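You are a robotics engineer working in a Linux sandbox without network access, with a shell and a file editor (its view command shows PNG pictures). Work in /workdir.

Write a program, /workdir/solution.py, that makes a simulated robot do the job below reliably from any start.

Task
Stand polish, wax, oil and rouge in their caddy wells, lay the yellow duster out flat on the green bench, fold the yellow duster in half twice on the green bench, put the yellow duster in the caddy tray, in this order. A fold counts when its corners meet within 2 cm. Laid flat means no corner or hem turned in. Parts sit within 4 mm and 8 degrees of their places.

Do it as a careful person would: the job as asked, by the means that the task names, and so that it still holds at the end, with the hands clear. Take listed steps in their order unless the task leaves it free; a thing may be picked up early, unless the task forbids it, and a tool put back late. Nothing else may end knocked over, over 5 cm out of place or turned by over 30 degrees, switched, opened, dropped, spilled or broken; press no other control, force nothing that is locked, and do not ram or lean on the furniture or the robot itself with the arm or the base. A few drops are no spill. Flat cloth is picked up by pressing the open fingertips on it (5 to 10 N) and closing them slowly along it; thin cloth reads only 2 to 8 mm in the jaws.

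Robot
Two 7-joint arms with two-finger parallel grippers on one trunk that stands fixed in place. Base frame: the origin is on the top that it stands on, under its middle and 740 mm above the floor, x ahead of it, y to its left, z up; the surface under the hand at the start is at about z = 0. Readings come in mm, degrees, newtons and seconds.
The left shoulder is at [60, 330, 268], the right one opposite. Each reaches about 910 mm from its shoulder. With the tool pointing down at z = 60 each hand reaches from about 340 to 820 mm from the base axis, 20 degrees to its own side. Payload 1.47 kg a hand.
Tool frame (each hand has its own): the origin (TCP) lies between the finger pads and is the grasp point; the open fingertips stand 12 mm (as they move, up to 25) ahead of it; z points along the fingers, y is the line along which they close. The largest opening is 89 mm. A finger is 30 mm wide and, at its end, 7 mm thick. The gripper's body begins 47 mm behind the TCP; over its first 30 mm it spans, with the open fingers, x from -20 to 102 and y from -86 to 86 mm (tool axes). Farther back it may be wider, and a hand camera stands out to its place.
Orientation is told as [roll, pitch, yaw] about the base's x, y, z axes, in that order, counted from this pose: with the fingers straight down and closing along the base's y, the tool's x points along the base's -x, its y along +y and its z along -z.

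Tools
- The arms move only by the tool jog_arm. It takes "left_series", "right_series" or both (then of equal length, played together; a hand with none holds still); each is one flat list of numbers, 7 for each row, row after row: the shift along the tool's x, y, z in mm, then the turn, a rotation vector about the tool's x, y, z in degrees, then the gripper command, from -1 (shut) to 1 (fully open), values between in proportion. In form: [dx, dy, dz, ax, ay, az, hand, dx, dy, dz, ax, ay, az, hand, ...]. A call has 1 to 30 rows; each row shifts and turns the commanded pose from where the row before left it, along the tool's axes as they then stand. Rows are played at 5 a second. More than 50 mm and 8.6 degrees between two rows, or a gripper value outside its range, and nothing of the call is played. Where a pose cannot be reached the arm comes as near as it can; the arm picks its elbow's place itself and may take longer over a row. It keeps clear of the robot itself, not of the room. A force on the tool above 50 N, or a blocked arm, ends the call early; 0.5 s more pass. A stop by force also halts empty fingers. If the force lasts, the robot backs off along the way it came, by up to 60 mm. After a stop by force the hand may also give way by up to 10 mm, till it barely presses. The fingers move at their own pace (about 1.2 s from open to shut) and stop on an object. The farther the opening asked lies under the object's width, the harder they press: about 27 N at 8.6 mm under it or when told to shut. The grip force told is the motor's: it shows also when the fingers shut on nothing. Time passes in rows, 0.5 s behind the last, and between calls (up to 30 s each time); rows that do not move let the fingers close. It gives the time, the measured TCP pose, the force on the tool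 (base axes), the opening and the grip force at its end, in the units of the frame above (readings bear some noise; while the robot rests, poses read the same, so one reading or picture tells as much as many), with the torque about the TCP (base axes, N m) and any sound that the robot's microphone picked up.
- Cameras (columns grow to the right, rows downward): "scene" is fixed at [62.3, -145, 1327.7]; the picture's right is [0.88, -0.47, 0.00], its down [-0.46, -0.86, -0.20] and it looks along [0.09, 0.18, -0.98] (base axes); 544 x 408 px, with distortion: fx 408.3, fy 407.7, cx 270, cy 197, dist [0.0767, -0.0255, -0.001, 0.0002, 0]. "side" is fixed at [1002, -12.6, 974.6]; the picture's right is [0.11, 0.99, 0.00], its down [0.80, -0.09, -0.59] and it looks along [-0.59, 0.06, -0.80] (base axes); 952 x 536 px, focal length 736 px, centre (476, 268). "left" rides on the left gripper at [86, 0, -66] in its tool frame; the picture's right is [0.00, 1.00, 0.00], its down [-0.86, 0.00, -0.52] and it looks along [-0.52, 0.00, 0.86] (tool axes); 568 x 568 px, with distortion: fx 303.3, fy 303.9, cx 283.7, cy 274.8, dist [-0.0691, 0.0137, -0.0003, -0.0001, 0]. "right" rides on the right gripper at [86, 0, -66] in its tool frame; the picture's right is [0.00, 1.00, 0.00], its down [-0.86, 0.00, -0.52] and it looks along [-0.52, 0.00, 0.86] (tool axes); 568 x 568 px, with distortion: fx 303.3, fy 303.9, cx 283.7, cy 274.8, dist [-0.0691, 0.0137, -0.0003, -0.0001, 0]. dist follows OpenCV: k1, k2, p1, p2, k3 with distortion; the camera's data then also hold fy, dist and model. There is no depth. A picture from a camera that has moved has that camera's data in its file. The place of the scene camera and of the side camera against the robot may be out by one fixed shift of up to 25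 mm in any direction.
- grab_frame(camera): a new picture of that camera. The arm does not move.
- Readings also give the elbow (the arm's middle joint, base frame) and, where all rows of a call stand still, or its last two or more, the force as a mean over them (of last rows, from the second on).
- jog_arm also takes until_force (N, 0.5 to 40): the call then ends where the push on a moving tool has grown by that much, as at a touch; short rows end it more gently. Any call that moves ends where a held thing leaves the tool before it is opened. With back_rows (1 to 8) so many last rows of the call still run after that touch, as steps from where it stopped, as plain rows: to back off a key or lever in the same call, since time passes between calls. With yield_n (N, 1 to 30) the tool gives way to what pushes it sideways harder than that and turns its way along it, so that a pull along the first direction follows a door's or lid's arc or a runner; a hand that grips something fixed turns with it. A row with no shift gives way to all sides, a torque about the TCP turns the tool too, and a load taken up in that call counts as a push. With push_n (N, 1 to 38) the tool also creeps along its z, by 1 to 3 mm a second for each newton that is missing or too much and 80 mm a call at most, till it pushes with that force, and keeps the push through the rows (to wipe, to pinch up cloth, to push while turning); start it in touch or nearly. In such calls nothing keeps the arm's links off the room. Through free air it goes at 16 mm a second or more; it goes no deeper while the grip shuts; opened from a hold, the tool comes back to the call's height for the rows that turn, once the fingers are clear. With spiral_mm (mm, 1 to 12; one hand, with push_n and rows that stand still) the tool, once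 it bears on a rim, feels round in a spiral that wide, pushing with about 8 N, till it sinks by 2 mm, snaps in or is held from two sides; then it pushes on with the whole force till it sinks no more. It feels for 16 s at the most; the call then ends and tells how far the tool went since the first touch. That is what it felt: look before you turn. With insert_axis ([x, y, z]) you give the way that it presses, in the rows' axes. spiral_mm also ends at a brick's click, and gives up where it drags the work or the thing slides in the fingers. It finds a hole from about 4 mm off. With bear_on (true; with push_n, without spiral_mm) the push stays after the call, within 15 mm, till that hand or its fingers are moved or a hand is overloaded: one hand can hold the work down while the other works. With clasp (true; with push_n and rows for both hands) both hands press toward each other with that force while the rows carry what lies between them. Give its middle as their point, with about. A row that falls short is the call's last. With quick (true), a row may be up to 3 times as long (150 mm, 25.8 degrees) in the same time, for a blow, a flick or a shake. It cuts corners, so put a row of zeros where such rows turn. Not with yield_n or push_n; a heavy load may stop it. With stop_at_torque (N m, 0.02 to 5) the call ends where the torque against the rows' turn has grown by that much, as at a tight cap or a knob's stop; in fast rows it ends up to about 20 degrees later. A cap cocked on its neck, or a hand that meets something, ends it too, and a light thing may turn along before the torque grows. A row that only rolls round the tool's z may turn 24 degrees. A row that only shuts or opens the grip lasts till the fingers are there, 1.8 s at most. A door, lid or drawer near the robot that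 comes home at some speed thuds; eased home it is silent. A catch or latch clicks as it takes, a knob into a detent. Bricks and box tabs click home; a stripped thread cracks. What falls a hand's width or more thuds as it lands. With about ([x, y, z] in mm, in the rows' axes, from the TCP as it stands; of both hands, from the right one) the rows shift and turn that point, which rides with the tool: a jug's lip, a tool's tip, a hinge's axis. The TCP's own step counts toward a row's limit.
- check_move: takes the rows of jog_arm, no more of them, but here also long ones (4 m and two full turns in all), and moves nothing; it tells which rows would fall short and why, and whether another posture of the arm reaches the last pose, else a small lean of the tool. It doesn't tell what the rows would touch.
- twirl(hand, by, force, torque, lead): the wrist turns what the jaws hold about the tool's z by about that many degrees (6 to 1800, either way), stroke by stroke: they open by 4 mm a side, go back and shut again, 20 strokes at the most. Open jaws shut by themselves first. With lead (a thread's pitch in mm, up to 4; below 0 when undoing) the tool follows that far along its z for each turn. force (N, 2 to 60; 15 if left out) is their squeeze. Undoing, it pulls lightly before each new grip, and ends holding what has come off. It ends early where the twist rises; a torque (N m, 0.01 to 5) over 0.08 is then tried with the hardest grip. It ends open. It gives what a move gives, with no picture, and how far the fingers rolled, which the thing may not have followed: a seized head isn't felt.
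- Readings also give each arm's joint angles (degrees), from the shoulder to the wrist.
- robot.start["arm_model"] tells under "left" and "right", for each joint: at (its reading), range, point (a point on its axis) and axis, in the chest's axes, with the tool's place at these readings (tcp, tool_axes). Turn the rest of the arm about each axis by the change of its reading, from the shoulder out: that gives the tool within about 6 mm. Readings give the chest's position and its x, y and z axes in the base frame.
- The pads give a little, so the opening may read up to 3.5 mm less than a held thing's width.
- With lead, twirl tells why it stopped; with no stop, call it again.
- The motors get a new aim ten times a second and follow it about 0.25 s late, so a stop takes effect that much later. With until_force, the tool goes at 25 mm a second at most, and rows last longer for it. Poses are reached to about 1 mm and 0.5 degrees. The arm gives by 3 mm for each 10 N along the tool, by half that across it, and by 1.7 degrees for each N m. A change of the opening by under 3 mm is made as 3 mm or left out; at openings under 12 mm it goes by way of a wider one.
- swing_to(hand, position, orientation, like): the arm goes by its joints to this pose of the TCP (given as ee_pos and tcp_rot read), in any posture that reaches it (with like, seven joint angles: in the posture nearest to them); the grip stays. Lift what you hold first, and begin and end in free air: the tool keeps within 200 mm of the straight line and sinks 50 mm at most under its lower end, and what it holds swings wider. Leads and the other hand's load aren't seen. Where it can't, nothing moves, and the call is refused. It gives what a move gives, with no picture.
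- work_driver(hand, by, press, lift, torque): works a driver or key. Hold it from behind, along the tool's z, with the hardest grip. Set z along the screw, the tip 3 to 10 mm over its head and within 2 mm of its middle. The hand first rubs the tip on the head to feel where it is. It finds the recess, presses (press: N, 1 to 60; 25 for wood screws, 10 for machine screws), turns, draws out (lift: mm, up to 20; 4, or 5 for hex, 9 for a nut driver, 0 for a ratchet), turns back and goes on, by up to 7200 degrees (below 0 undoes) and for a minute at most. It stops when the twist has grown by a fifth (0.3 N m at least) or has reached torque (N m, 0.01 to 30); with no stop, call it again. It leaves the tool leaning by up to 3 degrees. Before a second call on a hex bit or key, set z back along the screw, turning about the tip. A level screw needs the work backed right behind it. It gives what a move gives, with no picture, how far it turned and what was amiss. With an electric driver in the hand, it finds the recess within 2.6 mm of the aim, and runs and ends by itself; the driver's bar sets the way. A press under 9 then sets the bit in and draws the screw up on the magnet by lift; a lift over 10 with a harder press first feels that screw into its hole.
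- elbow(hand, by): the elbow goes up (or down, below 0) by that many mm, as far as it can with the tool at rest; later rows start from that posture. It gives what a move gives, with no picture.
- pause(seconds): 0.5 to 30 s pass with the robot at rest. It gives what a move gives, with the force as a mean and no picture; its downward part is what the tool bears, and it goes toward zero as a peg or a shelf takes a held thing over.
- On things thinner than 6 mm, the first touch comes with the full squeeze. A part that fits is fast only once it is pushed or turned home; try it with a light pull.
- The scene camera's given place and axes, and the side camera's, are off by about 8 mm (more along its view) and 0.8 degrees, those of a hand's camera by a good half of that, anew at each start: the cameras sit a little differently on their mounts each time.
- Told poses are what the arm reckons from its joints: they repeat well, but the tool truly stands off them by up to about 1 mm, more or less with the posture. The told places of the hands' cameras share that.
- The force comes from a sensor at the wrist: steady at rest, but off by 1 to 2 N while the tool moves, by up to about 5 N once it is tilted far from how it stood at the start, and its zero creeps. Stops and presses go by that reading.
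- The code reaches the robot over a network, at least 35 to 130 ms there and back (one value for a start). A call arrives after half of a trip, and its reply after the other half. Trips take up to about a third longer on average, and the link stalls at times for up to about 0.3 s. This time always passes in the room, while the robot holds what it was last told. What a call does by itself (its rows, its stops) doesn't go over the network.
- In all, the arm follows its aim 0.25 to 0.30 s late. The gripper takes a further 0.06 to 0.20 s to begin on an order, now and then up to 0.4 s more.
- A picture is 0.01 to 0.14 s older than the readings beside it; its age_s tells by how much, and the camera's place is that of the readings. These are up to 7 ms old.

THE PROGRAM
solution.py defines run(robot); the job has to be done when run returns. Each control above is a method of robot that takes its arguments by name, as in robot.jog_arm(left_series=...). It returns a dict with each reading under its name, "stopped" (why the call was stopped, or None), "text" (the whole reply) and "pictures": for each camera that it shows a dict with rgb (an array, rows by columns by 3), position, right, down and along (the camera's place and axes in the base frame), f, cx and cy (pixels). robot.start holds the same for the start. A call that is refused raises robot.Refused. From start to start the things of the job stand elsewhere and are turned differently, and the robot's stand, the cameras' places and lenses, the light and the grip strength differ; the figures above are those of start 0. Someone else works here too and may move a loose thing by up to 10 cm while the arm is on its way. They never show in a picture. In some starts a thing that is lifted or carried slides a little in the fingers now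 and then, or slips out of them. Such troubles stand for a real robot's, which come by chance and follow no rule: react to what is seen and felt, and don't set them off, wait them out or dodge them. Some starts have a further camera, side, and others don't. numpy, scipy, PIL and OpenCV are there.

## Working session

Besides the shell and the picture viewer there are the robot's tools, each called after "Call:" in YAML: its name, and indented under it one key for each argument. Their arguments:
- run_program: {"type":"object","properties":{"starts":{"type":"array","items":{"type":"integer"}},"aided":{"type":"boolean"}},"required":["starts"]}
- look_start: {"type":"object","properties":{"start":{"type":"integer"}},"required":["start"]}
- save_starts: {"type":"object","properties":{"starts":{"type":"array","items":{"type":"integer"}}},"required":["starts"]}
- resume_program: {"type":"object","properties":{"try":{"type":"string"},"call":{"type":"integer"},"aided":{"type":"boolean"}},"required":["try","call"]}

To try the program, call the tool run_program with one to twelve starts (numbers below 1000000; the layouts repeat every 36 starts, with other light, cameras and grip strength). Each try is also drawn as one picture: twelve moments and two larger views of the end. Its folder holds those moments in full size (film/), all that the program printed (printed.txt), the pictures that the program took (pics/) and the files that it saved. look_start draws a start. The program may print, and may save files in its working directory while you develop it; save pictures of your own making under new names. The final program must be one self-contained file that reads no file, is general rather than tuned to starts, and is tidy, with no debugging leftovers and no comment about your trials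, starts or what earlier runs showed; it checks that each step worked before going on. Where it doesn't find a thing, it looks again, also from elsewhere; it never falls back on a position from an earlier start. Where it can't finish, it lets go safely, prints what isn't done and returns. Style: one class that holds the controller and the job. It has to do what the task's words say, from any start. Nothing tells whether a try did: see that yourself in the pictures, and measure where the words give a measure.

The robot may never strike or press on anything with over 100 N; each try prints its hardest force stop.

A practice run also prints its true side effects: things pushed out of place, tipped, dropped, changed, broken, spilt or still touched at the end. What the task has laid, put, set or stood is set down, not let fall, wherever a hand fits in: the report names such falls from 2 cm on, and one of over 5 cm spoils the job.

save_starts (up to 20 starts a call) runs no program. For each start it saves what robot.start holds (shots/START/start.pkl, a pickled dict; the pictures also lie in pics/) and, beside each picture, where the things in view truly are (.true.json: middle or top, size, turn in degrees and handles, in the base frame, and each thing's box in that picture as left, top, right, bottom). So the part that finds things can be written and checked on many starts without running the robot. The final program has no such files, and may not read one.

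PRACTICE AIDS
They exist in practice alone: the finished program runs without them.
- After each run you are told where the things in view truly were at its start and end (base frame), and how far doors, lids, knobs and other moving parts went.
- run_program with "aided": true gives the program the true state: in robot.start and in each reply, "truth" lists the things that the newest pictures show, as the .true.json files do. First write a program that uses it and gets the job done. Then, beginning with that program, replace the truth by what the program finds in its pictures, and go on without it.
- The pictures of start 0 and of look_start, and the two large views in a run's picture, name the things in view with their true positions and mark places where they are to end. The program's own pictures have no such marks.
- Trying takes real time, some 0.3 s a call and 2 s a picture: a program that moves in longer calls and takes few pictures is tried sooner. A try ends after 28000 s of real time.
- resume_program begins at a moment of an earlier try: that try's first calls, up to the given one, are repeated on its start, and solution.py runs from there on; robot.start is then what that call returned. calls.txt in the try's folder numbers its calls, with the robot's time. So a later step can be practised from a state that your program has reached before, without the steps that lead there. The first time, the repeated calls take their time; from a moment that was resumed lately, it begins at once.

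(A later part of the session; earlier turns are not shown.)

Call:
run_program:
  starts: [107,108,109,110,111,112,113,114,115,116,117,118]
  aided: true

```text
start 107: the program ran to its end; ended at 811 s after 363 calls; force stops 0; side effects: none; picture: runs/068_start107/film.png
truly, at the start (base frame, mm): small oil bottle middle [512.0, 170.0, 53.0], turned 90.0 degrees; brass polish bottle middle [273.0, 127.0, 57.0], turned -153.0 degrees; wax tin middle [544.0, 104.0, 30.0], turned 119.0 degrees; red rouge bar middle [374.0, 64.0, 12.0], turned 159.0 degrees; yellow duster middle [376.0, -112.0, 21.0], its own corners [[418.0, -66.0, 1.0], [498.0, -133.0, 5.0], [344.0, -77.0, 47.0], [316.0, -41.0, 1.0]], 21% lying open; green bench top [200.0, 195.0, 0.0], turned -90.0 degrees; caddy tray top [429.0, 351.0, 14.0], turned 90.0 degrees; oak polishing caddy middle [400.0, 351.0, 25.0], turned 90.0 degrees; polishing board middle [400.0, 295.0, 5.0], turned 90.0 degrees
truly, at the end (base frame, mm): small oil bottle middle [292.0, 381.0, 58.0], turned -141.0 degrees; brass polish bottle middle [292.0, 266.0, 62.0], turned 1.0 degrees; wax tin middle [292.0, 329.0, 39.0], turned -105.0 degrees; red rouge bar middle [292.0, 435.0, 49.0], turned -91.0 degrees; yellow duster middle [489.0, -65.0, 7.0], its own corners [[508.0, 85.0, 5.0], [462.0, 47.0, 8.0], [317.0, -137.0, 3.0], [507.0, -247.0, 12.0]], 45% lying open; green bench top [200.0, 195.0, 0.0], turned -90.0 degrees; caddy tray top [429.0, 352.0, 14.0], turned 90.0 degrees; polishing board middle [400.0, 295.0, 5.0], turned 90.0 degrees; oak polishing caddy middle [400.0, 352.0, 25.0], turned 90.0 degrees

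start 108: the program ran to its end; ended at 799 s after 333 calls; force stops 0; side effects: none; picture: runs/068_start108/film.png
truly, at the start (base frame, mm): small oil bottle middle [512.0, 170.0, 53.0], turned 90.0 degrees; brass polish bottle middle [258.0, 191.0, 57.0], turned 72.0 degrees; wax tin middle [365.0, 142.0, 34.0], turned -80.0 degrees; red rouge bar middle [310.0, 186.0, 44.0], turned 95.0 degrees; yellow duster middle [315.0, -111.0, 21.0], its own corners [[371.0, -63.0, 1.0], [417.0, -174.0, 5.0], [308.0, -81.0, 41.0], [298.0, -28.0, 12.0]], 22% lying open; green bench top [200.0, 195.0, 0.0], turned -90.0 degrees; caddy tray top [429.0, 351.0, 14.0], turned 90.0 degrees; polishing board middle [400.0, 295.0, 5.0], turned 90.0 degrees; oak polishing caddy middle [400.0, 351.0, 25.0], turned 90.0 degrees
truly, at the end (base frame, mm): small oil bottle middle [292.0, 380.0, 58.0], turned 168.0 degrees; brass polish bottle middle [293.0, 265.0, 62.0], turned 177.0 degrees; wax tin middle [292.0, 328.0, 39.0], turned 67.0 degrees; red rouge bar middle [293.0, 434.0, 49.0], turned -90.0 degrees; yellow duster middle [509.0, -86.0, -11.0], its own corners [[599.0, 82.0, -83.0], [597.0, -248.0, -79.0], [354.0, -254.0, 6.0], [353.0, 77.0, 1.0]], 76% lying open; green bench top [200.0, 195.0, 0.0], turned -90.0 degrees; caddy tray top [430.0, 350.0, 14.0], turned 90.0 degrees; polishing board middle [400.0, 295.0, 5.0], turned 90.0 degrees; oak polishing caddy middle [401.0, 350.0, 25.0], turned 90.0 degrees

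start 109: the program ran to its end; ended at 1027 s after 467 calls; force stops 0; side effects: none; picture: runs/068_start109/film.png
truly, at the start (base frame, mm): small oil bottle middle [512.0, 170.0, 53.0], turned 90.0 degrees; brass polish bottle middle [189.0, 266.0, 19.0], turned -92.0 degrees; wax tin middle [370.0, 122.0, 34.0], turned -56.0 degrees; red rouge bar middle [347.0, 201.0, 44.0], turned 137.0 degrees; yellow duster middle [358.0, -112.0, 20.0], its own corners [[397.0, -68.0, 1.0], [484.0, -137.0, 1.0], [281.0, -73.0, 38.0], [268.0, -52.0, 1.0]], 22% lying open; green bench top [200.0, 195.0, 0.0], turned -90.0 degrees; caddy tray top [429.0, 351.0, 14.0], turned 90.0 degrees; oak polishing caddy middle [400.0, 351.0, 25.0], turned 90.0 degrees; polishing board middle [400.0, 295.0, 5.0], turned 90.0 degrees
truly, at the end (base frame, mm): small oil bottle middle [291.0, 381.0, 58.0], turned -150.0 degrees; brass polish bottle middle [290.0, 267.0, 62.0], turned 166.0 degrees; wax tin middle [291.0, 328.0, 39.0], turned 81.0 degrees; red rouge bar middle [291.0, 435.0, 49.0], turned -90.0 degrees; yellow duster middle [430.0, 349.0, 21.0], its own corners [[504.0, 268.0, 24.0], [503.0, 275.0, 24.0], [510.0, 271.0, 15.0], [506.0, 273.0, 23.0]], 25% lying open; green bench top [200.0, 195.0, 0.0], turned -90.0 degrees; caddy tray top [429.0, 351.0, 14.0], turned 90.0 degrees; oak polishing caddy middle [400.0, 351.0, 25.0], turned 90.0 degrees; polishing board middle [400.0, 295.0, 5.0], turned 90.0 degrees

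start 110: the program ran to its end; ended at 812 s after 338 calls; force stops 0; side effects: none; picture: runs/068_start110/film.png
truly, at the start (base frame, mm): small oil bottle middle [512.0, 170.0, 53.0], turned 90.0 degrees; brass polish bottle middle [265.0, 141.0, 57.0], turned -102.0 degrees; wax tin middle [391.0, 175.0, 34.0], turned 163.0 degrees; red rouge bar middle [255.0, 199.0, 44.0], turned -48.0 degrees; yellow duster middle [359.0, -45.0, 24.0], its own corners [[392.0, 4.0, 1.0], [470.0, -76.0, 1.0], [328.0, -20.0, 64.0], [330.0, 35.0, 1.0]], 21% lying open; green bench top [200.0, 195.0, 0.0], turned -90.0 degrees; caddy tray top [429.0, 351.0, 14.0], turned 90.0 degrees; oak polishing caddy middle [400.0, 351.0, 25.0], turned 90.0 degrees; polishing board middle [400.0, 295.0, 5.0], turned 90.0 degrees
truly, at the end (base frame, mm): small oil bottle middle [288.0, 376.0, 58.0], turned -157.0 degrees; brass polish bottle middle [290.0, 263.0, 62.0], turned 38.0 degrees; wax tin middle [290.0, 326.0, 39.0], turned -23.0 degrees; red rouge bar middle [286.0, 433.0, 49.0], turned 90.0 degrees; yellow duster middle [530.0, -67.0, -21.0], its own corners [[598.0, -222.0, -116.0], [405.0, -228.0, 1.0], [386.0, 100.0, 1.0], [594.0, 90.0, -106.0]], 66% lying open; green bench top [200.0, 195.0, 0.0], turned -90.0 degrees; caddy tray top [426.0, 350.0, 14.0], turned 91.0 degrees; polishing board middle [400.0, 295.0, 5.0], turned 90.0 degrees; oak polishing caddy middle [397.0, 350.0, 25.0], turned 91.0 degrees

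start 111: the program ran to its end; ended at 726 s after 326 calls; force stops 0; side effects: none; picture: runs/068_start111/film.png
truly, at the start (base frame, mm): small oil bottle middle [512.0, 170.0, 53.0], turned 90.0 degrees; brass polish bottle middle [352.0, 49.0, 19.0], turned 4.0 degrees; wax tin middle [424.0, 106.0, 31.0], turned 97.0 degrees; red rouge bar middle [411.0, 173.0, 44.0], turned 69.0 degrees; yellow duster middle [410.0, -100.0, 23.0], its own corners [[452.0, -49.0, 1.0], [522.0, -132.0, 1.0], [368.0, -64.0, 40.0], [334.0, 2.0, 9.0]], 21% lying open; green bench top [200.0, 195.0, 0.0], turned -90.0 degrees; caddy tray top [429.0, 351.0, 14.0], turned 90.0 degrees; oak polishing caddy middle [400.0, 351.0, 25.0], turned 90.0 degrees; polishing board middle [400.0, 295.0, 5.0], turned 90.0 degrees
truly, at the end (base frame, mm): small oil bottle middle [291.0, 381.0, 58.0], turned -160.0 degrees; brass polish bottle middle [291.0, 266.0, 62.0], turned 125.0 degrees; wax tin middle [291.0, 329.0, 39.0], turned -137.0 degrees; red rouge bar middle [292.0, 436.0, 49.0], turned -90.0 degrees; yellow duster middle [511.0, -67.0, 14.0], its own corners [[517.0, -199.0, 25.0], [430.0, 18.0, 17.0], [423.0, 61.0, 17.0], [534.0, -172.0, 5.0]], 28% lying open; green bench top [200.0, 195.0, 0.0], turned -90.0 degrees; caddy tray top [429.0, 351.0, 14.0], turned 90.0 degrees; polishing board middle [400.0, 295.0, 5.0], turned 90.0 degrees; oak polishing caddy middle [400.0, 351.0, 25.0], turned 90.0 degrees

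start 112: the program ran to its end; ended at 772 s after 353 calls; force stops 0; side effects: none; picture: runs/068_start112/film.png
truly, at the start (base frame, mm): small oil bottle middle [512.0, 120.0, 53.0], turned 90.0 degrees; brass polish bottle middle [266.0, 94.0, 57.0], turned 83.0 degrees; wax tin middle [366.0, 134.0, 34.0], turned -148.0 degrees; red rouge bar middle [479.0, 12.0, 18.0], turned -76.0 degrees; yellow duster middle [411.0, -175.0, 19.0], its own corners [[450.0, -113.0, 1.0], [518.0, -209.0, 3.0], [378.0, -132.0, 42.0], [318.0, -91.0, 1.0]], 22% lying open; green bench top [200.0, 145.0, 0.0], turned -90.0 degrees; caddy tray top [429.0, 301.0, 14.0], turned 90.0 degrees; oak polishing caddy middle [400.0, 301.0, 25.0], turned 90.0 degrees; polishing board middle [400.0, 245.0, 5.0], turned 90.0 degrees
truly, at the end (base frame, mm): small oil bottle middle [291.0, 331.0, 58.0], turned -143.0 degrees; brass polish bottle middle [290.0, 215.0, 62.0], turned -123.0 degrees; wax tin middle [290.0, 278.0, 39.0], turned 92.0 degrees; red rouge bar middle [290.0, 385.0, 49.0], turned -90.0 degrees; yellow duster middle [476.0, -157.0, 8.0], its own corners [[508.0, -269.0, 8.0], [523.0, 21.0, 23.0], [500.0, -189.0, 40.0], [331.0, -315.0, 3.0]], 40% lying open; green bench top [200.0, 145.0, 0.0], turned -90.0 degrees; caddy tray top [429.0, 301.0, 14.0], turned 90.0 degrees; polishing board middle [400.0, 245.0, 5.0], turned 90.0 degrees; oak polishing caddy middle [400.0, 301.0, 25.0], turned 90.0 degrees

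start 113: the program ran to its end; ended at 792 s after 353 calls; force stops 0; side effects: none; picture: runs/068_start113/film.png
truly, at the start (base frame, mm): small oil bottle middle [512.0, 120.0, 53.0], turned 90.0 degrees; brass polish bottle middle [262.0, 148.0, 57.0], turned -36.0 degrees; wax tin middle [363.0, 139.0, 34.0], turned -15.0 degrees; red rouge bar middle [456.0, 94.0, 44.0], turned -45.0 degrees; yellow duster middle [333.0, -62.0, 22.0], its own corners [[355.0, -3.0, 1.0], [451.0, -48.0, 1.0], [312.0, -40.0, 55.0], [294.0, -10.0, 5.0]], 21% lying open; green bench top [200.0, 145.0, 0.0], turned -90.0 degrees; caddy tray top [429.0, 301.0, 14.0], turned 90.0 degrees; oak polishing caddy middle [400.0, 301.0, 25.0], turned 90.0 degrees; polishing board middle [400.0, 245.0, 5.0], turned 90.0 degrees
truly, at the end (base frame, mm): small oil bottle middle [291.0, 330.0, 58.0], turned 167.0 degrees; brass polish bottle middle [291.0, 215.0, 62.0], turned 143.0 degrees; wax tin middle [291.0, 279.0, 39.0], turned 150.0 degrees; red rouge bar middle [292.0, 385.0, 49.0], turned 89.0 degrees; yellow duster middle [436.0, 302.0, 23.0], its own corners [[497.0, 217.0, 20.0], [507.0, 220.0, 17.0], [507.0, 216.0, 15.0], [497.0, 224.0, 27.0]], 24% lying open; green bench top [200.0, 145.0, 0.0], turned -90.0 degrees; caddy tray top [429.0, 301.0, 14.0], turned 90.0 degrees; oak polishing caddy middle [400.0, 301.0, 25.0], turned 90.0 degrees; polishing board middle [400.0, 245.0, 5.0], turned 90.0 degrees

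start 114: the program ran to its end; ended at 790 s after 353 calls; force stops 0; side effects: none; picture: runs/068_start114/film.png
truly, at the start (base frame, mm): small oil bottle middle [512.0, 170.0, 53.0], turned 90.0 degrees; brass polish bottle middle [381.0, 195.0, 57.0], turned -48.0 degrees; wax tin middle [366.0, 106.0, 31.0], turned -33.0 degrees; red rouge bar middle [472.0, 208.0, 44.0], turned 90.0 degrees; yellow duster middle [413.0, -51.0, 23.0], its own corners [[448.0, -5.0, 1.0], [516.0, -84.0, 2.0], [371.0, -19.0, 51.0], [370.0, 32.0, 1.0]], 20% lying open; green bench top [200.0, 195.0, 0.0], turned -90.0 degrees; caddy tray top [429.0, 351.0, 14.0], turned 90.0 degrees; oak polishing caddy middle [400.0, 351.0, 25.0], turned 90.0 degrees; polishing board middle [400.0, 295.0, 5.0], turned 90.0 degrees
truly, at the end (base frame, mm): small oil bottle middle [286.0, 378.0, 58.0], turned -148.0 degrees; brass polish bottle middle [283.0, 264.0, 62.0], turned 106.0 degrees; wax tin middle [285.0, 326.0, 39.0], turned -124.0 degrees; red rouge bar middle [285.0, 432.0, 49.0], turned -91.0 degrees; yellow duster middle [545.0, -80.0, 9.0], its own corners [[504.0, -250.0, 1.0], [617.0, -190.0, 10.0], [507.0, 82.0, 1.0], [482.0, 82.0, 1.0]], 33% lying open; green bench top [200.0, 195.0, 0.0], turned -90.0 degrees; caddy tray top [423.0, 346.0, 14.0], turned 89.0 degrees; polishing board middle [400.0, 295.0, 5.0], turned 90.0 degrees; oak polishing caddy middle [394.0, 347.0, 25.0], turned 89.0 degrees

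start 115: the program ran to its end; ended at 847 s after 363 calls; force stops 0; side effects: none; picture: runs/068_start115/film.png
truly, at the start (base frame, mm): small oil bottle middle [512.0, 170.0, 53.0], turned 90.0 degrees; brass polish bottle middle [188.0, 167.0, 19.0], turned 90.0 degrees; wax tin middle [393.0, 150.0, 34.0], turned -91.0 degrees; red rouge bar middle [557.0, 70.0, 12.0], turned 16.0 degrees; yellow duster middle [321.0, -2.0, 22.0], its own corners [[361.0, 69.0, 1.0], [436.0, -28.0, 1.0], [321.0, 25.0, 50.0], [280.0, 83.0, 1.0]], 22% lying open; green bench top [200.0, 195.0, 0.0], turned -90.0 degrees; caddy tray top [429.0, 351.0, 14.0], turned 90.0 degrees; oak polishing caddy middle [400.0, 351.0, 25.0], turned 90.0 degrees; polishing board middle [400.0, 295.0, 5.0], turned 90.0 degrees
truly, at the end (base frame, mm): small oil bottle middle [289.0, 369.0, 58.0], turned -152.0 degrees; brass polish bottle middle [293.0, 256.0, 62.0], turned -43.0 degrees; wax tin middle [291.0, 319.0, 39.0], turned 64.0 degrees; red rouge bar middle [287.0, 424.0, 49.0], turned 91.0 degrees; yellow duster middle [529.0, -85.0, -19.0], its own corners [[612.0, -227.0, -131.0], [411.0, -271.0, 4.0], [359.0, 56.0, 1.0], [621.0, 95.0, -83.0]], 69% lying open; green bench top [200.0, 195.0, 0.0], turned -90.0 degrees; caddy tray top [428.0, 344.0, 14.0], turned 91.0 degrees; polishing board middle [400.0, 295.0, 5.0], turned 90.0 degrees; oak polishing caddy middle [399.0, 343.0, 25.0], turned 91.0 degrees

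start 116: the program ran to its end; ended at 802 s after 349 calls; force stops 0; side effects: none; picture: runs/068_start116/film.png
truly, at the start (base frame, mm): small oil bottle middle [512.0, 170.0, 53.0], turned 90.0 degrees; brass polish bottle middle [288.0, 170.0, 57.0], turned 90.0 degrees; wax tin middle [409.0, 178.0, 34.0], turned 162.0 degrees; red rouge bar middle [294.0, 67.0, 12.0], turned -16.0 degrees; yellow duster middle [372.0, -47.0, 23.0], its own corners [[414.0, 4.0, 1.0], [486.0, -80.0, 7.0], [365.0, -20.0, 62.0], [275.0, 13.0, 4.0]], 23% lying open; green bench top [200.0, 195.0, 0.0], turned -90.0 degrees; caddy tray top [429.0, 351.0, 14.0], turned 90.0 degrees; oak polishing caddy middle [400.0, 351.0, 25.0], turned 90.0 degrees; polishing board middle [400.0, 295.0, 5.0], turned 90.0 degrees
truly, at the end (base frame, mm): small oil bottle middle [291.0, 380.0, 58.0], turned -161.0 degrees; brass polish bottle middle [292.0, 265.0, 62.0], turned -104.0 degrees; wax tin middle [291.0, 328.0, 39.0], turned 14.0 degrees; red rouge bar middle [292.0, 435.0, 49.0], turned 90.0 degrees; yellow duster middle [401.0, -80.0, 8.0], its own corners [[388.0, -250.0, 1.0], [346.0, 80.0, 1.0], [365.0, 83.0, 1.0], [404.0, -240.0, 2.0]], 29% lying open; green bench top [200.0, 195.0, 0.0], turned -90.0 degrees; caddy tray top [429.0, 351.0, 14.0], turned 90.0 degrees; polishing board middle [400.0, 295.0, 5.0], turned 90.0 degrees; oak polishing caddy middle [400.0, 351.0, 25.0], turned 90.0 degrees

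start 117: the program ran to its end; ended at 756 s after 335 calls; force stops 0; side effects: none; picture: runs/068_start117/film.png
truly, at the start (base frame, mm): small oil bottle middle [512.0, 170.0, 53.0], turned 90.0 degrees; brass polish bottle middle [312.0, 166.0, 57.0], turned 8.0 degrees; wax tin middle [378.0, 155.0, 34.0], turned -71.0 degrees; red rouge bar middle [471.0, 58.0, 18.0], turned -5.0 degrees; yellow duster middle [329.0, -42.0, 20.0], its own corners [[359.0, 6.0, 1.0], [437.0, -60.0, 3.0], [260.0, -39.0, 41.0], [250.0, 32.0, 1.0]], 20% lying open; green bench top [200.0, 195.0, 0.0], turned -90.0 degrees; caddy tray top [429.0, 351.0, 14.0], turned 90.0 degrees; oak polishing caddy middle [400.0, 351.0, 25.0], turned 90.0 degrees; polishing board middle [400.0, 295.0, 5.0], turned 90.0 degrees
truly, at the end (base frame, mm): small oil bottle middle [291.0, 381.0, 58.0], turned 137.0 degrees; brass polish bottle middle [291.0, 267.0, 62.0], turned 102.0 degrees; wax tin middle [290.0, 329.0, 39.0], turned 68.0 degrees; red rouge bar middle [292.0, 437.0, 49.0], turned 90.0 degrees; yellow duster middle [436.0, 351.0, 21.0], its own corners [[511.0, 272.0, 15.0], [508.0, 272.0, 17.0], [499.0, 264.0, 17.0], [498.0, 265.0, 19.0]], 26% lying open; green bench top [200.0, 195.0, 0.0], turned -90.0 degrees; caddy tray top [429.0, 352.0, 14.0], turned 90.0 degrees; oak polishing caddy middle [400.0, 352.0, 25.0], turned 90.0 degrees; polishing board middle [400.0, 295.0, 5.0], turned 90.0 degrees

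start 118: the program ran to its end; ended at 850 s after 362 calls; force stops 0; side effects: none; picture: runs/068_start118/film.png
truly, at the start (base frame, mm): small oil bottle middle [512.0, 170.0, 53.0], turned 90.0 degrees; brass polish bottle middle [333.0, 182.0, 57.0], turned -152.0 degrees; wax tin middle [446.0, 186.0, 34.0], turned 157.0 degrees; red rouge bar middle [549.0, 156.0, 44.0], turned 97.0 degrees; yellow duster middle [425.0, -92.0, 20.0], its own corners [[469.0, -33.0, 1.0], [538.0, -111.0, 1.0], [407.0, -52.0, 45.0], [355.0, -10.0, 1.0]], 21% lying open; green bench top [200.0, 195.0, 0.0], turned -90.0 degrees; caddy tray top [429.0, 351.0, 14.0], turned 90.0 degrees; oak polishing caddy middle [400.0, 351.0, 25.0], turned 90.0 degrees; polishing board middle [400.0, 295.0, 5.0], turned 90.0 degrees
truly, at the end (base frame, mm): small oil bottle middle [291.0, 374.0, 58.0], turned -169.0 degrees; brass polish bottle middle [292.0, 260.0, 62.0], turned -31.0 degrees; wax tin middle [291.0, 321.0, 39.0], turned -53.0 degrees; red rouge bar middle [290.0, 428.0, 49.0], turned -89.0 degrees; yellow duster middle [490.0, -82.0, 2.0], its own corners [[566.0, -251.0, 1.0], [559.0, -239.0, 14.0], [569.0, 85.0, 2.0], [568.0, 84.0, 1.0]], 50% lying open; green bench top [200.0, 195.0, 0.0], turned -90.0 degrees; caddy tray top [429.0, 347.0, 14.0], turned 91.0 degrees
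```

```bash
cd /workdir; for s in 107 108 109 110 111 112 113 114 115 116 117 118; do echo "== $s"; grep -E "MISSING|FLAT|TRUE (fold|turned|stowed)|folded|turned|lower half|SCOOP|CYCLE|STOWED|HITCH|FAILED" runs/068_start$s/log.txt | cut -c1-260; done
```

```text
== 107
[108 240s 401r] MISSING []
[182 403s 1007r] FLAT
[195 437s 1136r] TRUE fold1 [[571, -249, 1], [570, -245, 3], [569, 90, 3], [568, 85, 1]] 7.0 52.0 max 339.0
[195 437s 1136r] folded [[403.1, -249.7], [570.3, -249.5], [567.9, 89.1], [401.9, 85.8]] excess [1.1, 2.2, 5.5, 8.6] blunt 2.7 wavy 5.0 rough 2.0 ridge 2.9000000953674316
[206 461s 1217r] TRUE turned [[620, 84, -16], [621, 83, -6], [289, 87, 3], [294, 86, 1]] 8.0 51.0 max 332.1
[206 461s 1217r] turned [[288.8, -80.6], [618.9, -85.2], [618.0, 82.2], [288.5, 84.5]] rough 2.9000000953674316
[220 491s 1337r] TRUE fold2 [[287, 84, 7], [290, 85, 5], [283, 85, 3], [288, 84, 1]] 20.0 27.0 max 7.3
[220 491s 1337r] folded [[289.7, -82.1], [454.7, -78.0], [452.0, 94.7], [284.6, 84.9]] excess [0.0, 2.1, 2.7, 7.7] blunt 2.8 wavy 3.6 rough 2.0 ridge 2.9000000953674316
[220 491s 1337r] lower half 166.6
[250 556s 1603r] TRUE stowed [[511, 267, 15], [508, 270, 17], [502, 265, 21], [503, 273, 23]] 34.0 26.0 max 12.8
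[250 556s 1603r] folded [[343.4, 271.0], [509.4, 264.7], [515.9, 430.2], [347.8, 432.0]] excess [-4.0, 0.6, 1.1, 3.1] blunt 4.2 wavy 8.9 rough 2.299999952316284 ridge 3.700000047683716
[250 556s 1603r] STOWED
[310 683s 2119r] FLAT
[325 716s 2302r] TRUE fold1 [[570, 79, 2], [546, 88, 1], [562, -248, 1], [543, -253, 3]] 25.0 48.0 max 341.0
[325 716s 2302r] folded [[398.3, -250.1], [562.0, -253.0], [570.4, 77.5], [405.9, 85.0]] excess [-1.3, -0.3, 0.7, 5.3] blunt 6.4 wavy 7.8 rough 2.5999999046325684 ridge 8.199999809265137
[325 716s 2302r] CYCLE HITCH the duster's corners do not meet
== 108
[74 166s 257r] HITCH stopped in row 5 (left hand): the held thing left the tool; the commanded pose is now the measured one
[90 198s 299r] HITCH stopped in row 6 (left hand): the held thing left the tool; the commanded pose is now the measured one
[118 259s 400r] MISSING []
[186 446s 1125r] HITCH stopped in row 1 (right hand): the held thing left the tool; the commanded pose is now the measured one
[200 476s 1224r] HITCH stopped in row 1 (right hand): the held thing left the tool; the commanded pose is now the measured one
[241 562s 1553r] HITCH the left hand has no proper hold of the duster
== 109
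[56 113s 171r] HITCH stopped in row 5 (left hand): the held thing left the tool; the commanded pose is now the measured one
[71 147s 218r] HITCH stopped in row 9 (left hand): the held thing left the tool; the commanded pose is now the measured one
[86 178s 261r] HITCH stopped in row 8 (left hand): the held thing left the tool; the commanded pose is now the measured one
[121 254s 373r] HITCH stopped in row 5 (left hand): the held thing left the tool; the commanded pose is now the measured one
[176 375s 569r] HITCH stopped in row 5 (left hand): the held thing left the tool; the commanded pose is now the measured one
[203 432s 661r] MISSING []
[257 565s 1148r] HITCH stopped in row 1 (right hand): the held thing left the tool; the commanded pose is now the measured one
[398 872s 2369r] FLAT
[411 905s 2521r] TRUE fold1 [[569, 89, 2], [569, 87, 1], [569, -248, 1], [561, -239, 15]] 15.0 52.0 max 337.0
[411 905s 2521r] folded [[400.4, -246.5], [568.4, -245.8], [568.2, 91.4], [402.4, 89.4]] excess [0.9, 3.0, 5.9, 7.1] blunt 2.9 wavy 4.9 rough 3.200000047683716 ridge 2.5
[422 928s 2614r] TRUE turned [[293, 85, 3], [295, 85, 1], [620, 87, -21], [625, 77, 2]] 6.0 51.0 max 332.1
[422 928s 2614r] turned [[294.4, -79.7], [605.1, -77.0], [614.9, 89.5], [292.0, 84.9]] rough 2.799999952316284
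[436 958s 2745r] TRUE fold2 [[292, 85, 2], [294, 85, 1], [294, 79, 10], [294, 80, 5]] 16.0 27.0 max 10.8
[436 958s 2745r] folded [[293.6, -82.9], [456.4, -79.0], [459.5, 92.0], [292.2, 84.0]] excess [-2.2, 1.9, 2.5, 6.0] blunt 1.8 wavy 3.6 rough 1.7999999523162842 ridge 2.299999952316284
[436 958s 2745r] lower half 166.8
[467 1027s 3002r] TRUE stowed [[504, 268, 24], [503, 275, 24], [510, 271, 15], [506, 273, 23]] 53.0 25.0 max 12.1
[467 1027s 3002r] folded [[352.4, 279.1], [506.6, 271.3], [508.0, 433.8], [341.0, 422.0]] excess [-21.7, -10.5, -2.5, 2.4] blunt 2.8 wavy 8.1 rough 5.599999904632568 ridge 12.0
[467 1027s 3002r] HITCH ignored the duster's corners do not meet
[467 1027s 3002r] STOWED
== 110
[112 264s 420r] MISSING []
[223 535s 1367r] FLAT
[236 569s 1483r] TRUE fold1 [[560, 91, 11], [561, 90, 1], [567, -245, 1], [561, -236, 15]] 20.0 51.0 max 336.2
[236 569s 1484r] folded [[398.8, -248.3], [566.9, -247.0], [562.2, 93.2], [404.7, 91.4]] excess [-7.5, 3.0, 9.7, 10.3] blunt 4.3 wavy 7.5 rough 4.099999904632568 ridge 2.5999999046325684
[248 595s 1560r] TRUE turned [[288, 80, 13], [290, 79, 1], [619, 84, -14], [619, 79, 8]] 21.0 51.0 max 332.1
[248 595s 1560r] turned [[286.2, -75.8], [610.2, -81.5], [616.6, 86.1], [285.4, 82.7]] rough 5.199999809265137
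[262 626s 1690r] TRUE fold2 [[278, 78, 8], [280, 79, 1], [281, 79, 11], [282, 82, 7]] 33.0 27.0 max 10.0
[262 626s 1690r] folded [[270.6, -81.1], [439.4, -90.1], [445.6, 81.0], [277.2, 81.9]] excess [-1.8, 3.4, 4.0, 6.2] blunt 3.7 wavy 4.5 rough 2.0 ridge 3.5
[262 626s 1690r] lower half 159.7
[293 694s 1928r] TRUE stowed [[498, 264, 33], [494, 272, 39], [514, 262, 30], [505, 267, 35]] 42.0 24.0 max 24.1
[293 694s 1928r] folded [[349.2, 282.2], [515.3, 259.3], [519.4, 424.1], [352.5, 426.4]] excess [-20.7, -0.1, 2.0, 2.7] blunt 3.2 wavy 11.1 rough 5.199999809265137 ridge 4.199999809265137
[293 694s 1928r] CYCLE HITCH the duster's corners do not meet
== 111
[107 230s 373r] MISSING []
[192 425s 1133r] FLAT
[206 455s 1243r] TRUE fold1 [[571, 83, 1], [566, -243, 13], [569, -249, 15], [571, 84, 2]] 15.0 51.0 max 333.3
[206 455s 1243r] folded [[402.9, -247.6], [570.9, -250.6], [572.3, 87.8], [405.2, 86.8]] excess [2.1, 3.0, 4.5, 8.4] blunt 5.5 wavy 5.0 rough 2.4000000953674316 ridge 2.700000047683716
[218 478s 1322r] TRUE turned [[295, 83, 1], [625, 80, -15], [623, 84, -13], [296, 84, 3]] 9.0 49.0 max 330.4
[218 478s 1323r] turned [[294.8, -81.7], [601.9, -81.3], [618.6, 84.5], [292.5, 84.2]] rough 3.9000000953674316
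[232 510s 1449r] TRUE fold2 [[294, 86, 1], [297, 80, 8], [291, 84, 5], [293, 87, 2]] 16.0 27.0 max 10.0
[232 510s 1449r] folded [[295.1, -78.1], [457.3, -76.6], [457.4, 94.2], [292.2, 86.3]] excess [-2.8, -0.6, 0.4, 5.8] blunt 2.5 wavy 3.2 rough 2.0999999046325684 ridge 3.700000047683716
[232 510s 1449r] lower half 162.8
[263 575s 1730r] TRUE stowed [[503, 268, 25], [508, 267, 18], [506, 264, 18], [505, 268, 23]] 31.0 27.0 max 8.7
[263 575s 1730r] folded [[339.5, 272.9], [507.7, 265.4], [514.3, 431.5], [345.3, 430.2]] excess [-7.5, 1.3, 3.4, 3.9] blunt 3.4 wavy 4.1 rough 1.7000000476837158 ridge 3.0999999046325684
[263 575s 1730r] STOWED
== 112
[34 73s 117r] HITCH the wax is not square in the jaws
[122 256s 410r] MISSING []
[222 475s 1228r] FLAT
[236 508s 1343r] TRUE fold1 [[567, -300, 1], [568, -299, 3], [568, 37, 3], [568, 37, 2]] 8.0 50.0 max 337.0
[236 508s 1343r] folded [[399.3, -299.7], [566.8, -299.7], [566.3, 36.9], [399.3, 36.0]] excess [1.9, 2.5, 5.7, 6.5] blunt 3.2 wavy 5.7 rough 1.7000000476837158 ridge 2.5
[248 531s 1432r] TRUE turned [[619, 35, -17], [622, 35, -12], [290, 36, 3], [291, 37, 1]] 8.0 51.0 max 332.3
[248 531s 1432r] turned [[289.0, -129.7], [616.6, -130.2], [620.9, 36.6], [290.6, 36.4]] rough 3.0
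[262 562s 1552r] TRUE fold2 [[293, 32, 11], [293, 34, 10], [287, 37, 4], [288, 38, 2]] 19.0 26.0 max 11.9
[262 562s 1553r] folded [[279.9, -130.7], [443.1, -133.7], [451.6, 36.3], [286.8, 36.6]] excess [-1.8, -0.2, 2.4, 5.2] blunt 2.2 wavy 4.3 rough 1.5 ridge 2.9000000953674316
[262 562s 1553r] lower half 163.0
[292 626s 1842r] TRUE stowed [[503, 221, 15], [503, 224, 17], [503, 219, 19], [502, 219, 21]] 36.0 26.0 max 6.5
[292 626s 1842r] folded [[338.4, 233.4], [501.5, 219.0], [522.6, 382.7], [351.8, 398.5]] excess [-1.3, -0.0, 0.7, 6.5] blunt 2.1 wavy 3.6 rough 1.899999976158142 ridge 5.900000095367432
[292 626s 1842r] STOWED
== 113
[86 187s 284r] MISSING []
[143 319s 731r] FLAT
[156 348s 835r] TRUE fold1 [[569, -302, 2], [569, -298, 1], [568, 34, 1], [569, 33, 3]] 7.0 50.0 max 336.0
[156 348s 835r] folded [[400.3, -303.0], [567.4, -303.8], [569.6, 32.0], [402.1, 33.9]] excess [2.1, 2.5, 5.8, 6.9] blunt 3.1 wavy 4.8 rough 2.0 ridge 2.5999999046325684
[168 372s 911r] TRUE turned [[622, 34, -13], [618, 32, -13], [290, 34, 1], [293, 35, 3]] 7.0 50.0 max 332.3
[168 372s 911r] turned [[287.4, -132.3], [615.2, -136.0], [612.1, 31.2], [290.0, 35.0]] rough 3.200000047683716
[182 404s 1023r] TRUE fold2 [[288, 36, 4], [292, 33, 9], [284, 34, 1], [286, 35, 3]] 19.0 25.0 max 11.4
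[182 404s 1023r] folded [[282.8, -132.0], [444.8, -136.2], [449.5, 35.1], [284.8, 34.0]] excess [-2.9, -0.4, 1.0, 6.3] blunt 4.2 wavy 4.1 rough 1.7999999523162842 ridge 3.5
[182 404s 1023r] lower half 162.5
[213 469s 1265r] TRUE stowed [[510, 218, 17], [511, 221, 15], [504, 217, 20], [507, 217, 17]] 33.0 26.0 max 9.5
[213 469s 1266r] folded [[344.9, 231.9], [509.8, 215.2], [525.4, 381.0], [354.5, 396.3]] excess [-0.2, 0.7, 1.5, 6.6] blunt 3.6 wavy 4.7 rough 2.9000000953674316 ridge 2.9000000953674316
[213 469s 1266r] STOWED
[284 643s 1984r] FLAT
[297 672s 2133r] TRUE fold1 [[567, 36, 2], [569, -296, 5], [567, -299, 1], [569, 34, 1]] 9.0 50.0 max 335.0
[297 672s 2133r] folded [[402.0, -302.0], [568.5, -300.0], [568.3, 35.4], [401.0, 33.0]] excess [1.5, 2.3, 5.0, 5.4] blunt 3.5 wavy 4.6 rough 3.0 ridge 3.200000047683716
[309 696s 2272r] TRUE turned [[291, 34, 2], [622, 33, -7], [623, 30, -14], [294, 36, 1]] 9.0 49.0 max 332.4
[309 696s 2273r] turned [[290.7, -132.6], [613.1, -135.2], [618.0, 30.3], [290.3, 33.9]] rough 3.0
[323 727s 2434r] TRUE fold2 [[287, 31, 2], [290, 37, 6], [288, 32, 12], [291, 34, 1]] 19.0 26.0 max 11.6
[323 727s 2434r] folded [[292.7, -134.2], [458.2, -129.5], [453.1, 43.8], [287.8, 33.6]] excess [0.6, 0.6, 2.9, 8.4] blunt 2.2 wavy 3.5 rough 1.399999976158142 ridge 2.5999999046325684
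[323 727s 2434r] lower half 165.1
[353 792s 2722r] TRUE stowed [[497, 217, 20], [507, 220, 17], [507, 216, 15], [497, 224, 27]] 50.0 24.0 max 17.5
[353 792s 2722r] folded [[333.3, 241.5], [507.3, 215.3], [511.5, 379.0], [352.2, 379.0]] excess [-26.2, -5.6, -1.2, 11.0] blunt 3.5 wavy 15.6 rough 1.899999976158142 ridge 5.199999809265137
[353 792s 2722r] HITCH ignored the duster's corners do not meet
[353 792s 2722r] STOWED
== 114
[37 94s 166r] HITCH stopped in row 12 (left hand): the held thing left the tool; the commanded pose is now the measured one
[52 126s 214r] HITCH stopped in row 8 (left hand): the held thing left the tool; the commanded pose is now the measured one
[117 267s 454r] MISSING []
[192 451s 1250r] HITCH the right hand has no proper hold of the duster
[233 548s 1634r] HITCH the right hand has no proper hold of the duster
[246 572s 1727r] HITCH the right hand has no proper hold of the duster
[260 600s 1850r] HITCH stopped in row 1 (right hand): the held thing left the tool; the commanded pose is now the measured one
[323 723s 2465r] FLAT
[336 752s 2590r] TRUE fold1 [[564, -252, 1], [546, -251, 12], [563, 80, 3], [566, 85, 1]] 18.0 50.0 max 337.0
[336 752s 2590r] folded [[398.6, -249.8], [562.8, -252.0], [563.2, 83.0], [397.1, 82.7]] excess [-0.8, 1.2, 2.6, 5.0] blunt 4.7 wavy 8.9 rough 6.699999809265137 ridge 6.099999904632568
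[336 752s 2590r] CYCLE HITCH the duster's corners do not meet
== 115
[145 346s 591r] MISSING []
[254 590s 1491r] FLAT
[260 608s 1544r] CYCLE HITCH stopped in row 1 (left hand): the held thing left the tool; the commanded pose is now the measured one
[288 670s 1777r] FLAT
[302 705s 1902r] TRUE fold1 [[560, -252, 1], [564, -245, 6], [569, 88, 5], [567, 81, 2]] 23.0 51.0 max 340.1
[302 705s 1902r] folded [[411.6, -245.4], [565.8, -252.0], [567.3, 87.6], [403.5, 89.5]] excess [-10.6, -1.2, 5.0, 9.6] blunt 6.2 wavy 8.5 rough 2.0999999046325684 ridge 4.300000190734863
[302 705s 1902r] CYCLE HITCH the duster's corners do not meet
== 116
[17 36s 61r] HITCH stopped in row 10 (left hand): the held thing left the tool; the commanded pose is now the measured one
[32 68s 107r] HITCH stopped in row 6 (left hand): the held thing left the tool; the commanded pose is now the measured one
[137 302s 491r] MISSING []
[298 679s 2025r] FLAT
[310 704s 2184r] CYCLE HITCH stopped in row 2 (right hand): the arm was blocked (arm near the robot's body); the commanded pose is now the measured one
[345 782s 2651r] HITCH the left hand has no proper hold of the duster
== 117
[58 128s 202r] HITCH stopped in row 6 (left hand): the held thing left the tool; the commanded pose is now the measured one
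[163 357s 566r] MISSING []
[265 600s 1593r] FLAT
[279 634s 1721r] TRUE fold1 [[567, -249, 1], [566, -250, 2], [568, 85, 6], [568, 85, 4]] 8.0 50.0 max 335.0
[279 634s 1722r] folded [[398.3, -250.6], [562.8, -250.0], [568.3, 82.9], [400.2, 83.6]] excess [-0.5, 3.2, 2.9, 4.2] blunt 2.3 wavy 5.1 rough 2.0999999046325684 ridge 2.799999952316284
[290 659s 1801r] TRUE turned [[619, 85, -15], [621, 85, -13], [292, 83, 6], [292, 83, 4]] 9.0 51.0 max 329.6
[290 659s 1801r] turned [[291.6, -82.8], [610.3, -81.7], [618.1, 85.5], [291.2, 83.0]] rough 3.4000000953674316
[304 690s 1911r] TRUE fold2 [[298, 85, 10], [297, 86, 9], [287, 84, 4], [287, 84, 2]] 18.0 26.0 max 13.6
[304 690s 1911r] folded [[286.6, -82.6], [449.7, -84.1], [452.7, 89.7], [287.6, 84.7]] excess [-1.9, 0.1, 2.3, 8.8] blunt 3.7 wavy 4.0 rough 2.700000047683716 ridge 3.299999952316284
[304 690s 1911r] lower half 165.8
[335 756s 2283r] TRUE stowed [[511, 272, 15], [508, 272, 17], [499, 264, 17], [498, 265, 19]] 36.0 26.0 max 15.3
[335 756s 2283r] folded [[348.4, 281.5], [508.1, 262.8], [520.0, 432.3], [349.4, 431.4]] excess [-15.1, -4.1, 4.9, 5.6] blunt 9.7 wavy 9.1 rough 1.7000000476837158 ridge 7.5
[335 756s 2283r] HITCH ignored the duster's corners do not meet
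[335 756s 2283r] STOWED
== 118
[91 232s 376r] MISSING []
[199 486s 1393r] HITCH the left hand has no proper hold of the duster
[212 526s 1519r] HITCH stopped in row 1 (left hand): the held thing left the tool; the commanded pose is now the measured one
[224 548s 1580r] HITCH stopped in row 2 (left hand): the held thing left the tool; the commanded pose is now the measured one
[274 657s 1956r] HITCH stopped in row 1 (right hand): the held thing left the tool; the commanded pose is now the measured one
[295 704s 2153r] HITCH stopped in row 1 (right hand): the held thing left the tool; the commanded pose is now the measured one
[347 817s 2628r] FLAT
[360 846s 2740r] TRUE fold1 [[566, -251, 1], [559, -239, 14], [569, 85, 2], [568, 84, 1]] 14.0 50.0 max 336.0
[360 846s 2740r] folded [[398.2, -247.9], [562.9, -250.0], [566.3, 85.2], [399.5, 86.0]] excess [-0.2, 1.9, 3.9, 5.3] blunt 3.0 wavy 4.8 rough 7.5 ridge 3.299999952316284
[360 846s 2740r] CYCLE HITCH the duster's corners do not meet
```

```bash
cd /workdir; ls runs/068_start109/ | tail -15; python3 dev/zoom.py n2 4 -1 0 150 0 1.6 '068_start*/p*_left_stowed*' 2>&1 | tail -3; tail -12 runs/068_start116/log.txt | cut -c1-250; sed -n '/^29[6-9] /p;/^30[0-9] /p;/^31[0-2] /p' runs/068_start116/moves.txt | cut -c1-420
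```

```text
p436_left_fold2.pkl
p438_left_survey.pkl
p440_left_survey.pkl
p442_left_survey.pkl
p450_left_slid.pkl
p454_left_under.pkl
p456_left_clamped.pkl
p459_side_hung.pkl
p460_left_hung.pkl
p462_left_laid.pkl
p463_side_laid.pkl
p467_left_stowed.pkl
pics
printed.txt
solution.py
[322 732s 2351r] pinched [['left', [440.7, 39.9, 27.3], [-1.4, 0.1, 9.9], 8.4], ['right', [442.9, -203.0, 26.9], [-0.4, -0.1, 8.9], 3.8]]
[323 733s 2369r] lifted [4.9, 3.5]
[327 743s 2485r] TRUE trail [[556, -250, 1], [476, 71, 1], [495, 77, 1], [570, -232, 7]] 74.0 26.0 max 332.6
[327 743s 2485r] stretched 241.4 over True [4.5, 3.5] end -68.0
[331 751s 2524r] TRUE look [[555, -248, 2], [477, 71, 1], [496, 77, 1], [574, -228, 12]] 35.0 29.0 max 330.3
[331 751s 2524r] haul {'left': [504.0, 36.0], 'right': [549.0, -202.0]} [-140.0, 2.0]
[339 767s 2590r] TRUE hauled [[384, -246, 1], [360, 77, 1], [380, 81, 1], [404, -238, 4]] 32.0 30.0 max 327.0
[339 767s 2590r] flat? [[351.4, -248.0], [454.8, -235.4], [462.8, 83.6], [361.6, 77.0]] [325.2, 104.2, 319.1, 101.4] blunt 6.2 wavy 18.8 cover 28.6 rough 17.0
[339 767s 2590r] tips [[[355.9, -245.3], 0.7], [[451.3, -236.6], 0.6], [[460.4, 77.8], 0.6], [[363.0, 75.0], 0.6]]
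[339 767s 2590r] pair 3.2 {'left': [390.7, 60.4], 'right': [382.2, -231.9]} {'left': 180, 'right': 0} width 44.0
[345 782s 2651r] pinched [['left', [393.5, 58.3, 29.4], [-0.2, 0.7, 9.1], 0.0], ['right', [383.7, -231.5, 31.8], [-2.1, -0.4, 10.2], 5.6]]
[345 782s 2651r] HITCH the left hand has no proper hold of the duster
296 677.5 jog_arm None ([333.9, 4.6, 479.4], [37.5, -17.8, 10.9, 97.7, 0.7, 84.4, 49.7], [22.1, 347.0, 562.8], 88.9, [-0.4, 0.2, 0.5]) ([370.4, -430.6, 259.5], [-140.0, 44.5, 135.4, 137.1, -29.9, 79.7, 10.7], [-52.9, -472.9, 503.1], 88.5, [0.1, -0.2, -0.7])
298 679.1 elbow None ([333.9, 4.6, 479.4], [37.5, -17.8, 10.9, 97.7, 0.7, 84.4, 49.7], [22.1, 347.0, 562.8], 88.9, [-0.7, -0.1, 0.3]) ([370.2, -430.1, 259.4], [-166.4, 33.0, 154.2, 138.6, -14.6, 72.5, -4.2], [-51.0, -380.0, 539.0], 88.5, [0.2, -0.1, -0.3])
299 682.7 jog_arm None ([422.6, 74.9, 129.5], [22.5, 2.8, 12.6, 131.3, -0.5, 45.9, 125.8], [116.0, 294.0, 558.2], 51.4, [-1.2, 0.0, 0.2]) ([425.3, -231.0, 130.4], [-134.4, 10.4, 149.6, 144.2, -7.5, 44.9, 110.8], [72.8, -354.9, 564.0], 52.5, [-0.1, 0.0, -0.6])
300 683.7 elbow None ([422.6, 74.7, 129.7], [22.5, 2.8, 12.6, 131.3, -0.5, 45.9, 125.8], [116.0, 294.0, 558.2], 51.4, [-1.0, 0.1, -0.2]) ([425.3, -231.0, 130.4], [-134.4, 10.4, 149.6, 144.2, -7.4, 45.0, 110.8], [72.8, -354.9, 564.0], 52.5, [0.0, 0.1, -0.6])
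301 685.0 jog_arm None ([422.3, 75.5, 48.2], [23.2, 13.2, 11.5, 134.5, -4.4, 32.5, 128.6], [163.1, 274.0, 542.0], 51.4, [-1.0, 0.5, 0.2]) ([425.4, -231.3, 48.1], [-129.6, -4.0, 145.3, 147.9, 4.7, 28.9, 101.6], [123.0, -300.0, 557.0], 52.5, [0.3, -0.1, -0.3])
302 686.8 jog_arm None ([422.6, 75.4, 26.2], [23.8, 16.5, 10.7, 134.6, -5.7, 29.1, 129.5], [177.9, 267.0, 534.0], 51.4, [-1.2, 0.1, 0.4]) ([424.7, -230.4, 26.6], [-129.7, -8.6, 146.6, 148.1, 11.3, 25.0, 97.0], [137.8, -281.0, 551.0], 52.5, [0.2, 0.0, -0.6])
303 689.0 jog_arm None ([424.1, 74.4, 24.3], [23.8, 17.1, 10.7, 134.3, -5.8, 28.8, 129.5], [180.1, 265.9, 532.9], 52.8, [-3.4, 1.0, 11.2]) ([426.7, -229.1, 24.0], [-129.4, -9.7, 146.7, 147.6, 12.5, 24.6, 95.9], [141.0, -276.9, 549.2], 51.4, [-0.4, 0.3, 10.1])
304 693.4 jog_arm None ([425.4, 73.8, 26.5], [24.0, 17.0, 10.5, 134.0, -5.9, 29.3, 129.7], [179.0, 266.1, 533.1], 2.4, [-1.3, 1.6, 10.1]) ([426.2, -229.5, 26.3], [-128.8, -8.9, 146.0, 148.1, 12.1, 24.5, 96.2], [137.9, -280.0, 551.1], 2.4, [-1.1, -0.5, 8.9])
305 694.4 jog_arm None ([422.6, 75.4, 55.4], [23.5, 12.2, 11.3, 134.2, -4.0, 33.8, 128.3], [159.0, 276.0, 544.2], 2.4, [-1.1, 0.4, -0.3]) ([424.7, -229.9, 57.2], [-125.2, -2.1, 140.9, 147.8, 2.4, 30.4, 103.5], [117.0, -307.1, 559.1], 2.4, [0.6, 0.1, -0.5])
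306 696.3 jog_arm None ([422.6, 75.7, 200.0], [22.7, -3.4, 12.1, 125.5, 1.0, 57.8, 124.7], [87.0, 307.1, 564.0], 2.4, [-0.7, 0.1, -0.3]) ([424.5, -230.3, 200.5], [-129.3, 19.1, 146.9, 137.8, -12.2, 58.8, 115.2], [47.9, -390.1, 559.0], 2.4, [0.3, -0.1, -0.6])
307 699.5 jog_arm None ([624.3, 70.8, 200.4], [20.6, 20.5, 7.0, 99.6, -13.6, 46.4, 124.6], [199.9, 270.7, 524.1], 2.4, [-1.2, 0.1, 0.2]) ([624.6, -233.0, 198.6], [-131.7, -14.1, 139.8, 113.3, 10.0, 40.6, 93.1], [159.0, -270.0, 541.9], 2.4, [-0.5, -0.5, -0.4])
309 703.4 jog_arm None ([412.8, 70.4, 38.4], [48.9, 10.8, -13.5, 144.9, -48.2, 12.4, 172.4], [137.9, 258.9, 546.0], 2.4, [-0.6, 0.5, 0.1]) ([412.3, -233.0, 37.4], [-81.2, -7.2, 106.8, 164.7, 22.4, -5.2, 94.4], [102.0, -270.9, 556.9], 2.4, [-0.4, -0.8, 0.2])
310 704.4 jog_arm stopped in row 2 (right hand): the arm was blocked (arm near the robot's body); the commanded pose is now the measured one ([412.4, 70.8, 38.2], [48.8, 10.8, -13.4, 145.0, -48.1, 12.4, 172.3], [137.9, 258.9, 546.0], 19.6, [-1.2, 0.7, 0.5]) ([412.6, -232.3, 38.9], [-78.5, -7.3, 104.3, 164.6, 23.4, -4.6, 93.6], [99.9, -271.0, 557.0], 19.6, [-0.6, -0.6, 0.2])
311 705.9 jog_arm None ([412.5, 70.7, 38.2], [48.8, 10.8, -13.5, 145.0, -48.1, 12.4, 172.3], [137.9, 258.9, 546.0], 2.4, [-1.2, 0.6, 0.4]) ([412.6, -232.5, 38.9], [-78.5, -7.3, 104.4, 164.6, 23.4, -4.7, 93.6], [99.9, -271.0, 557.0], 2.4, [-0.8, -0.7, 0.3])
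312 706.7 jog_arm None ([412.6, 70.6, 41.4], [48.6, 10.2, -13.1, 145.1, -47.3, 12.8, 171.6], [135.8, 261.1, 547.0], 2.4, [-0.8, 0.2, 0.1]) ([412.6, -232.7, 40.8], [-74.3, -7.4, 100.5, 164.5, 24.9, -4.1, 92.5], [97.0, -270.1, 556.9], 2.4, [-1.0, -0.7, 0.1])
```

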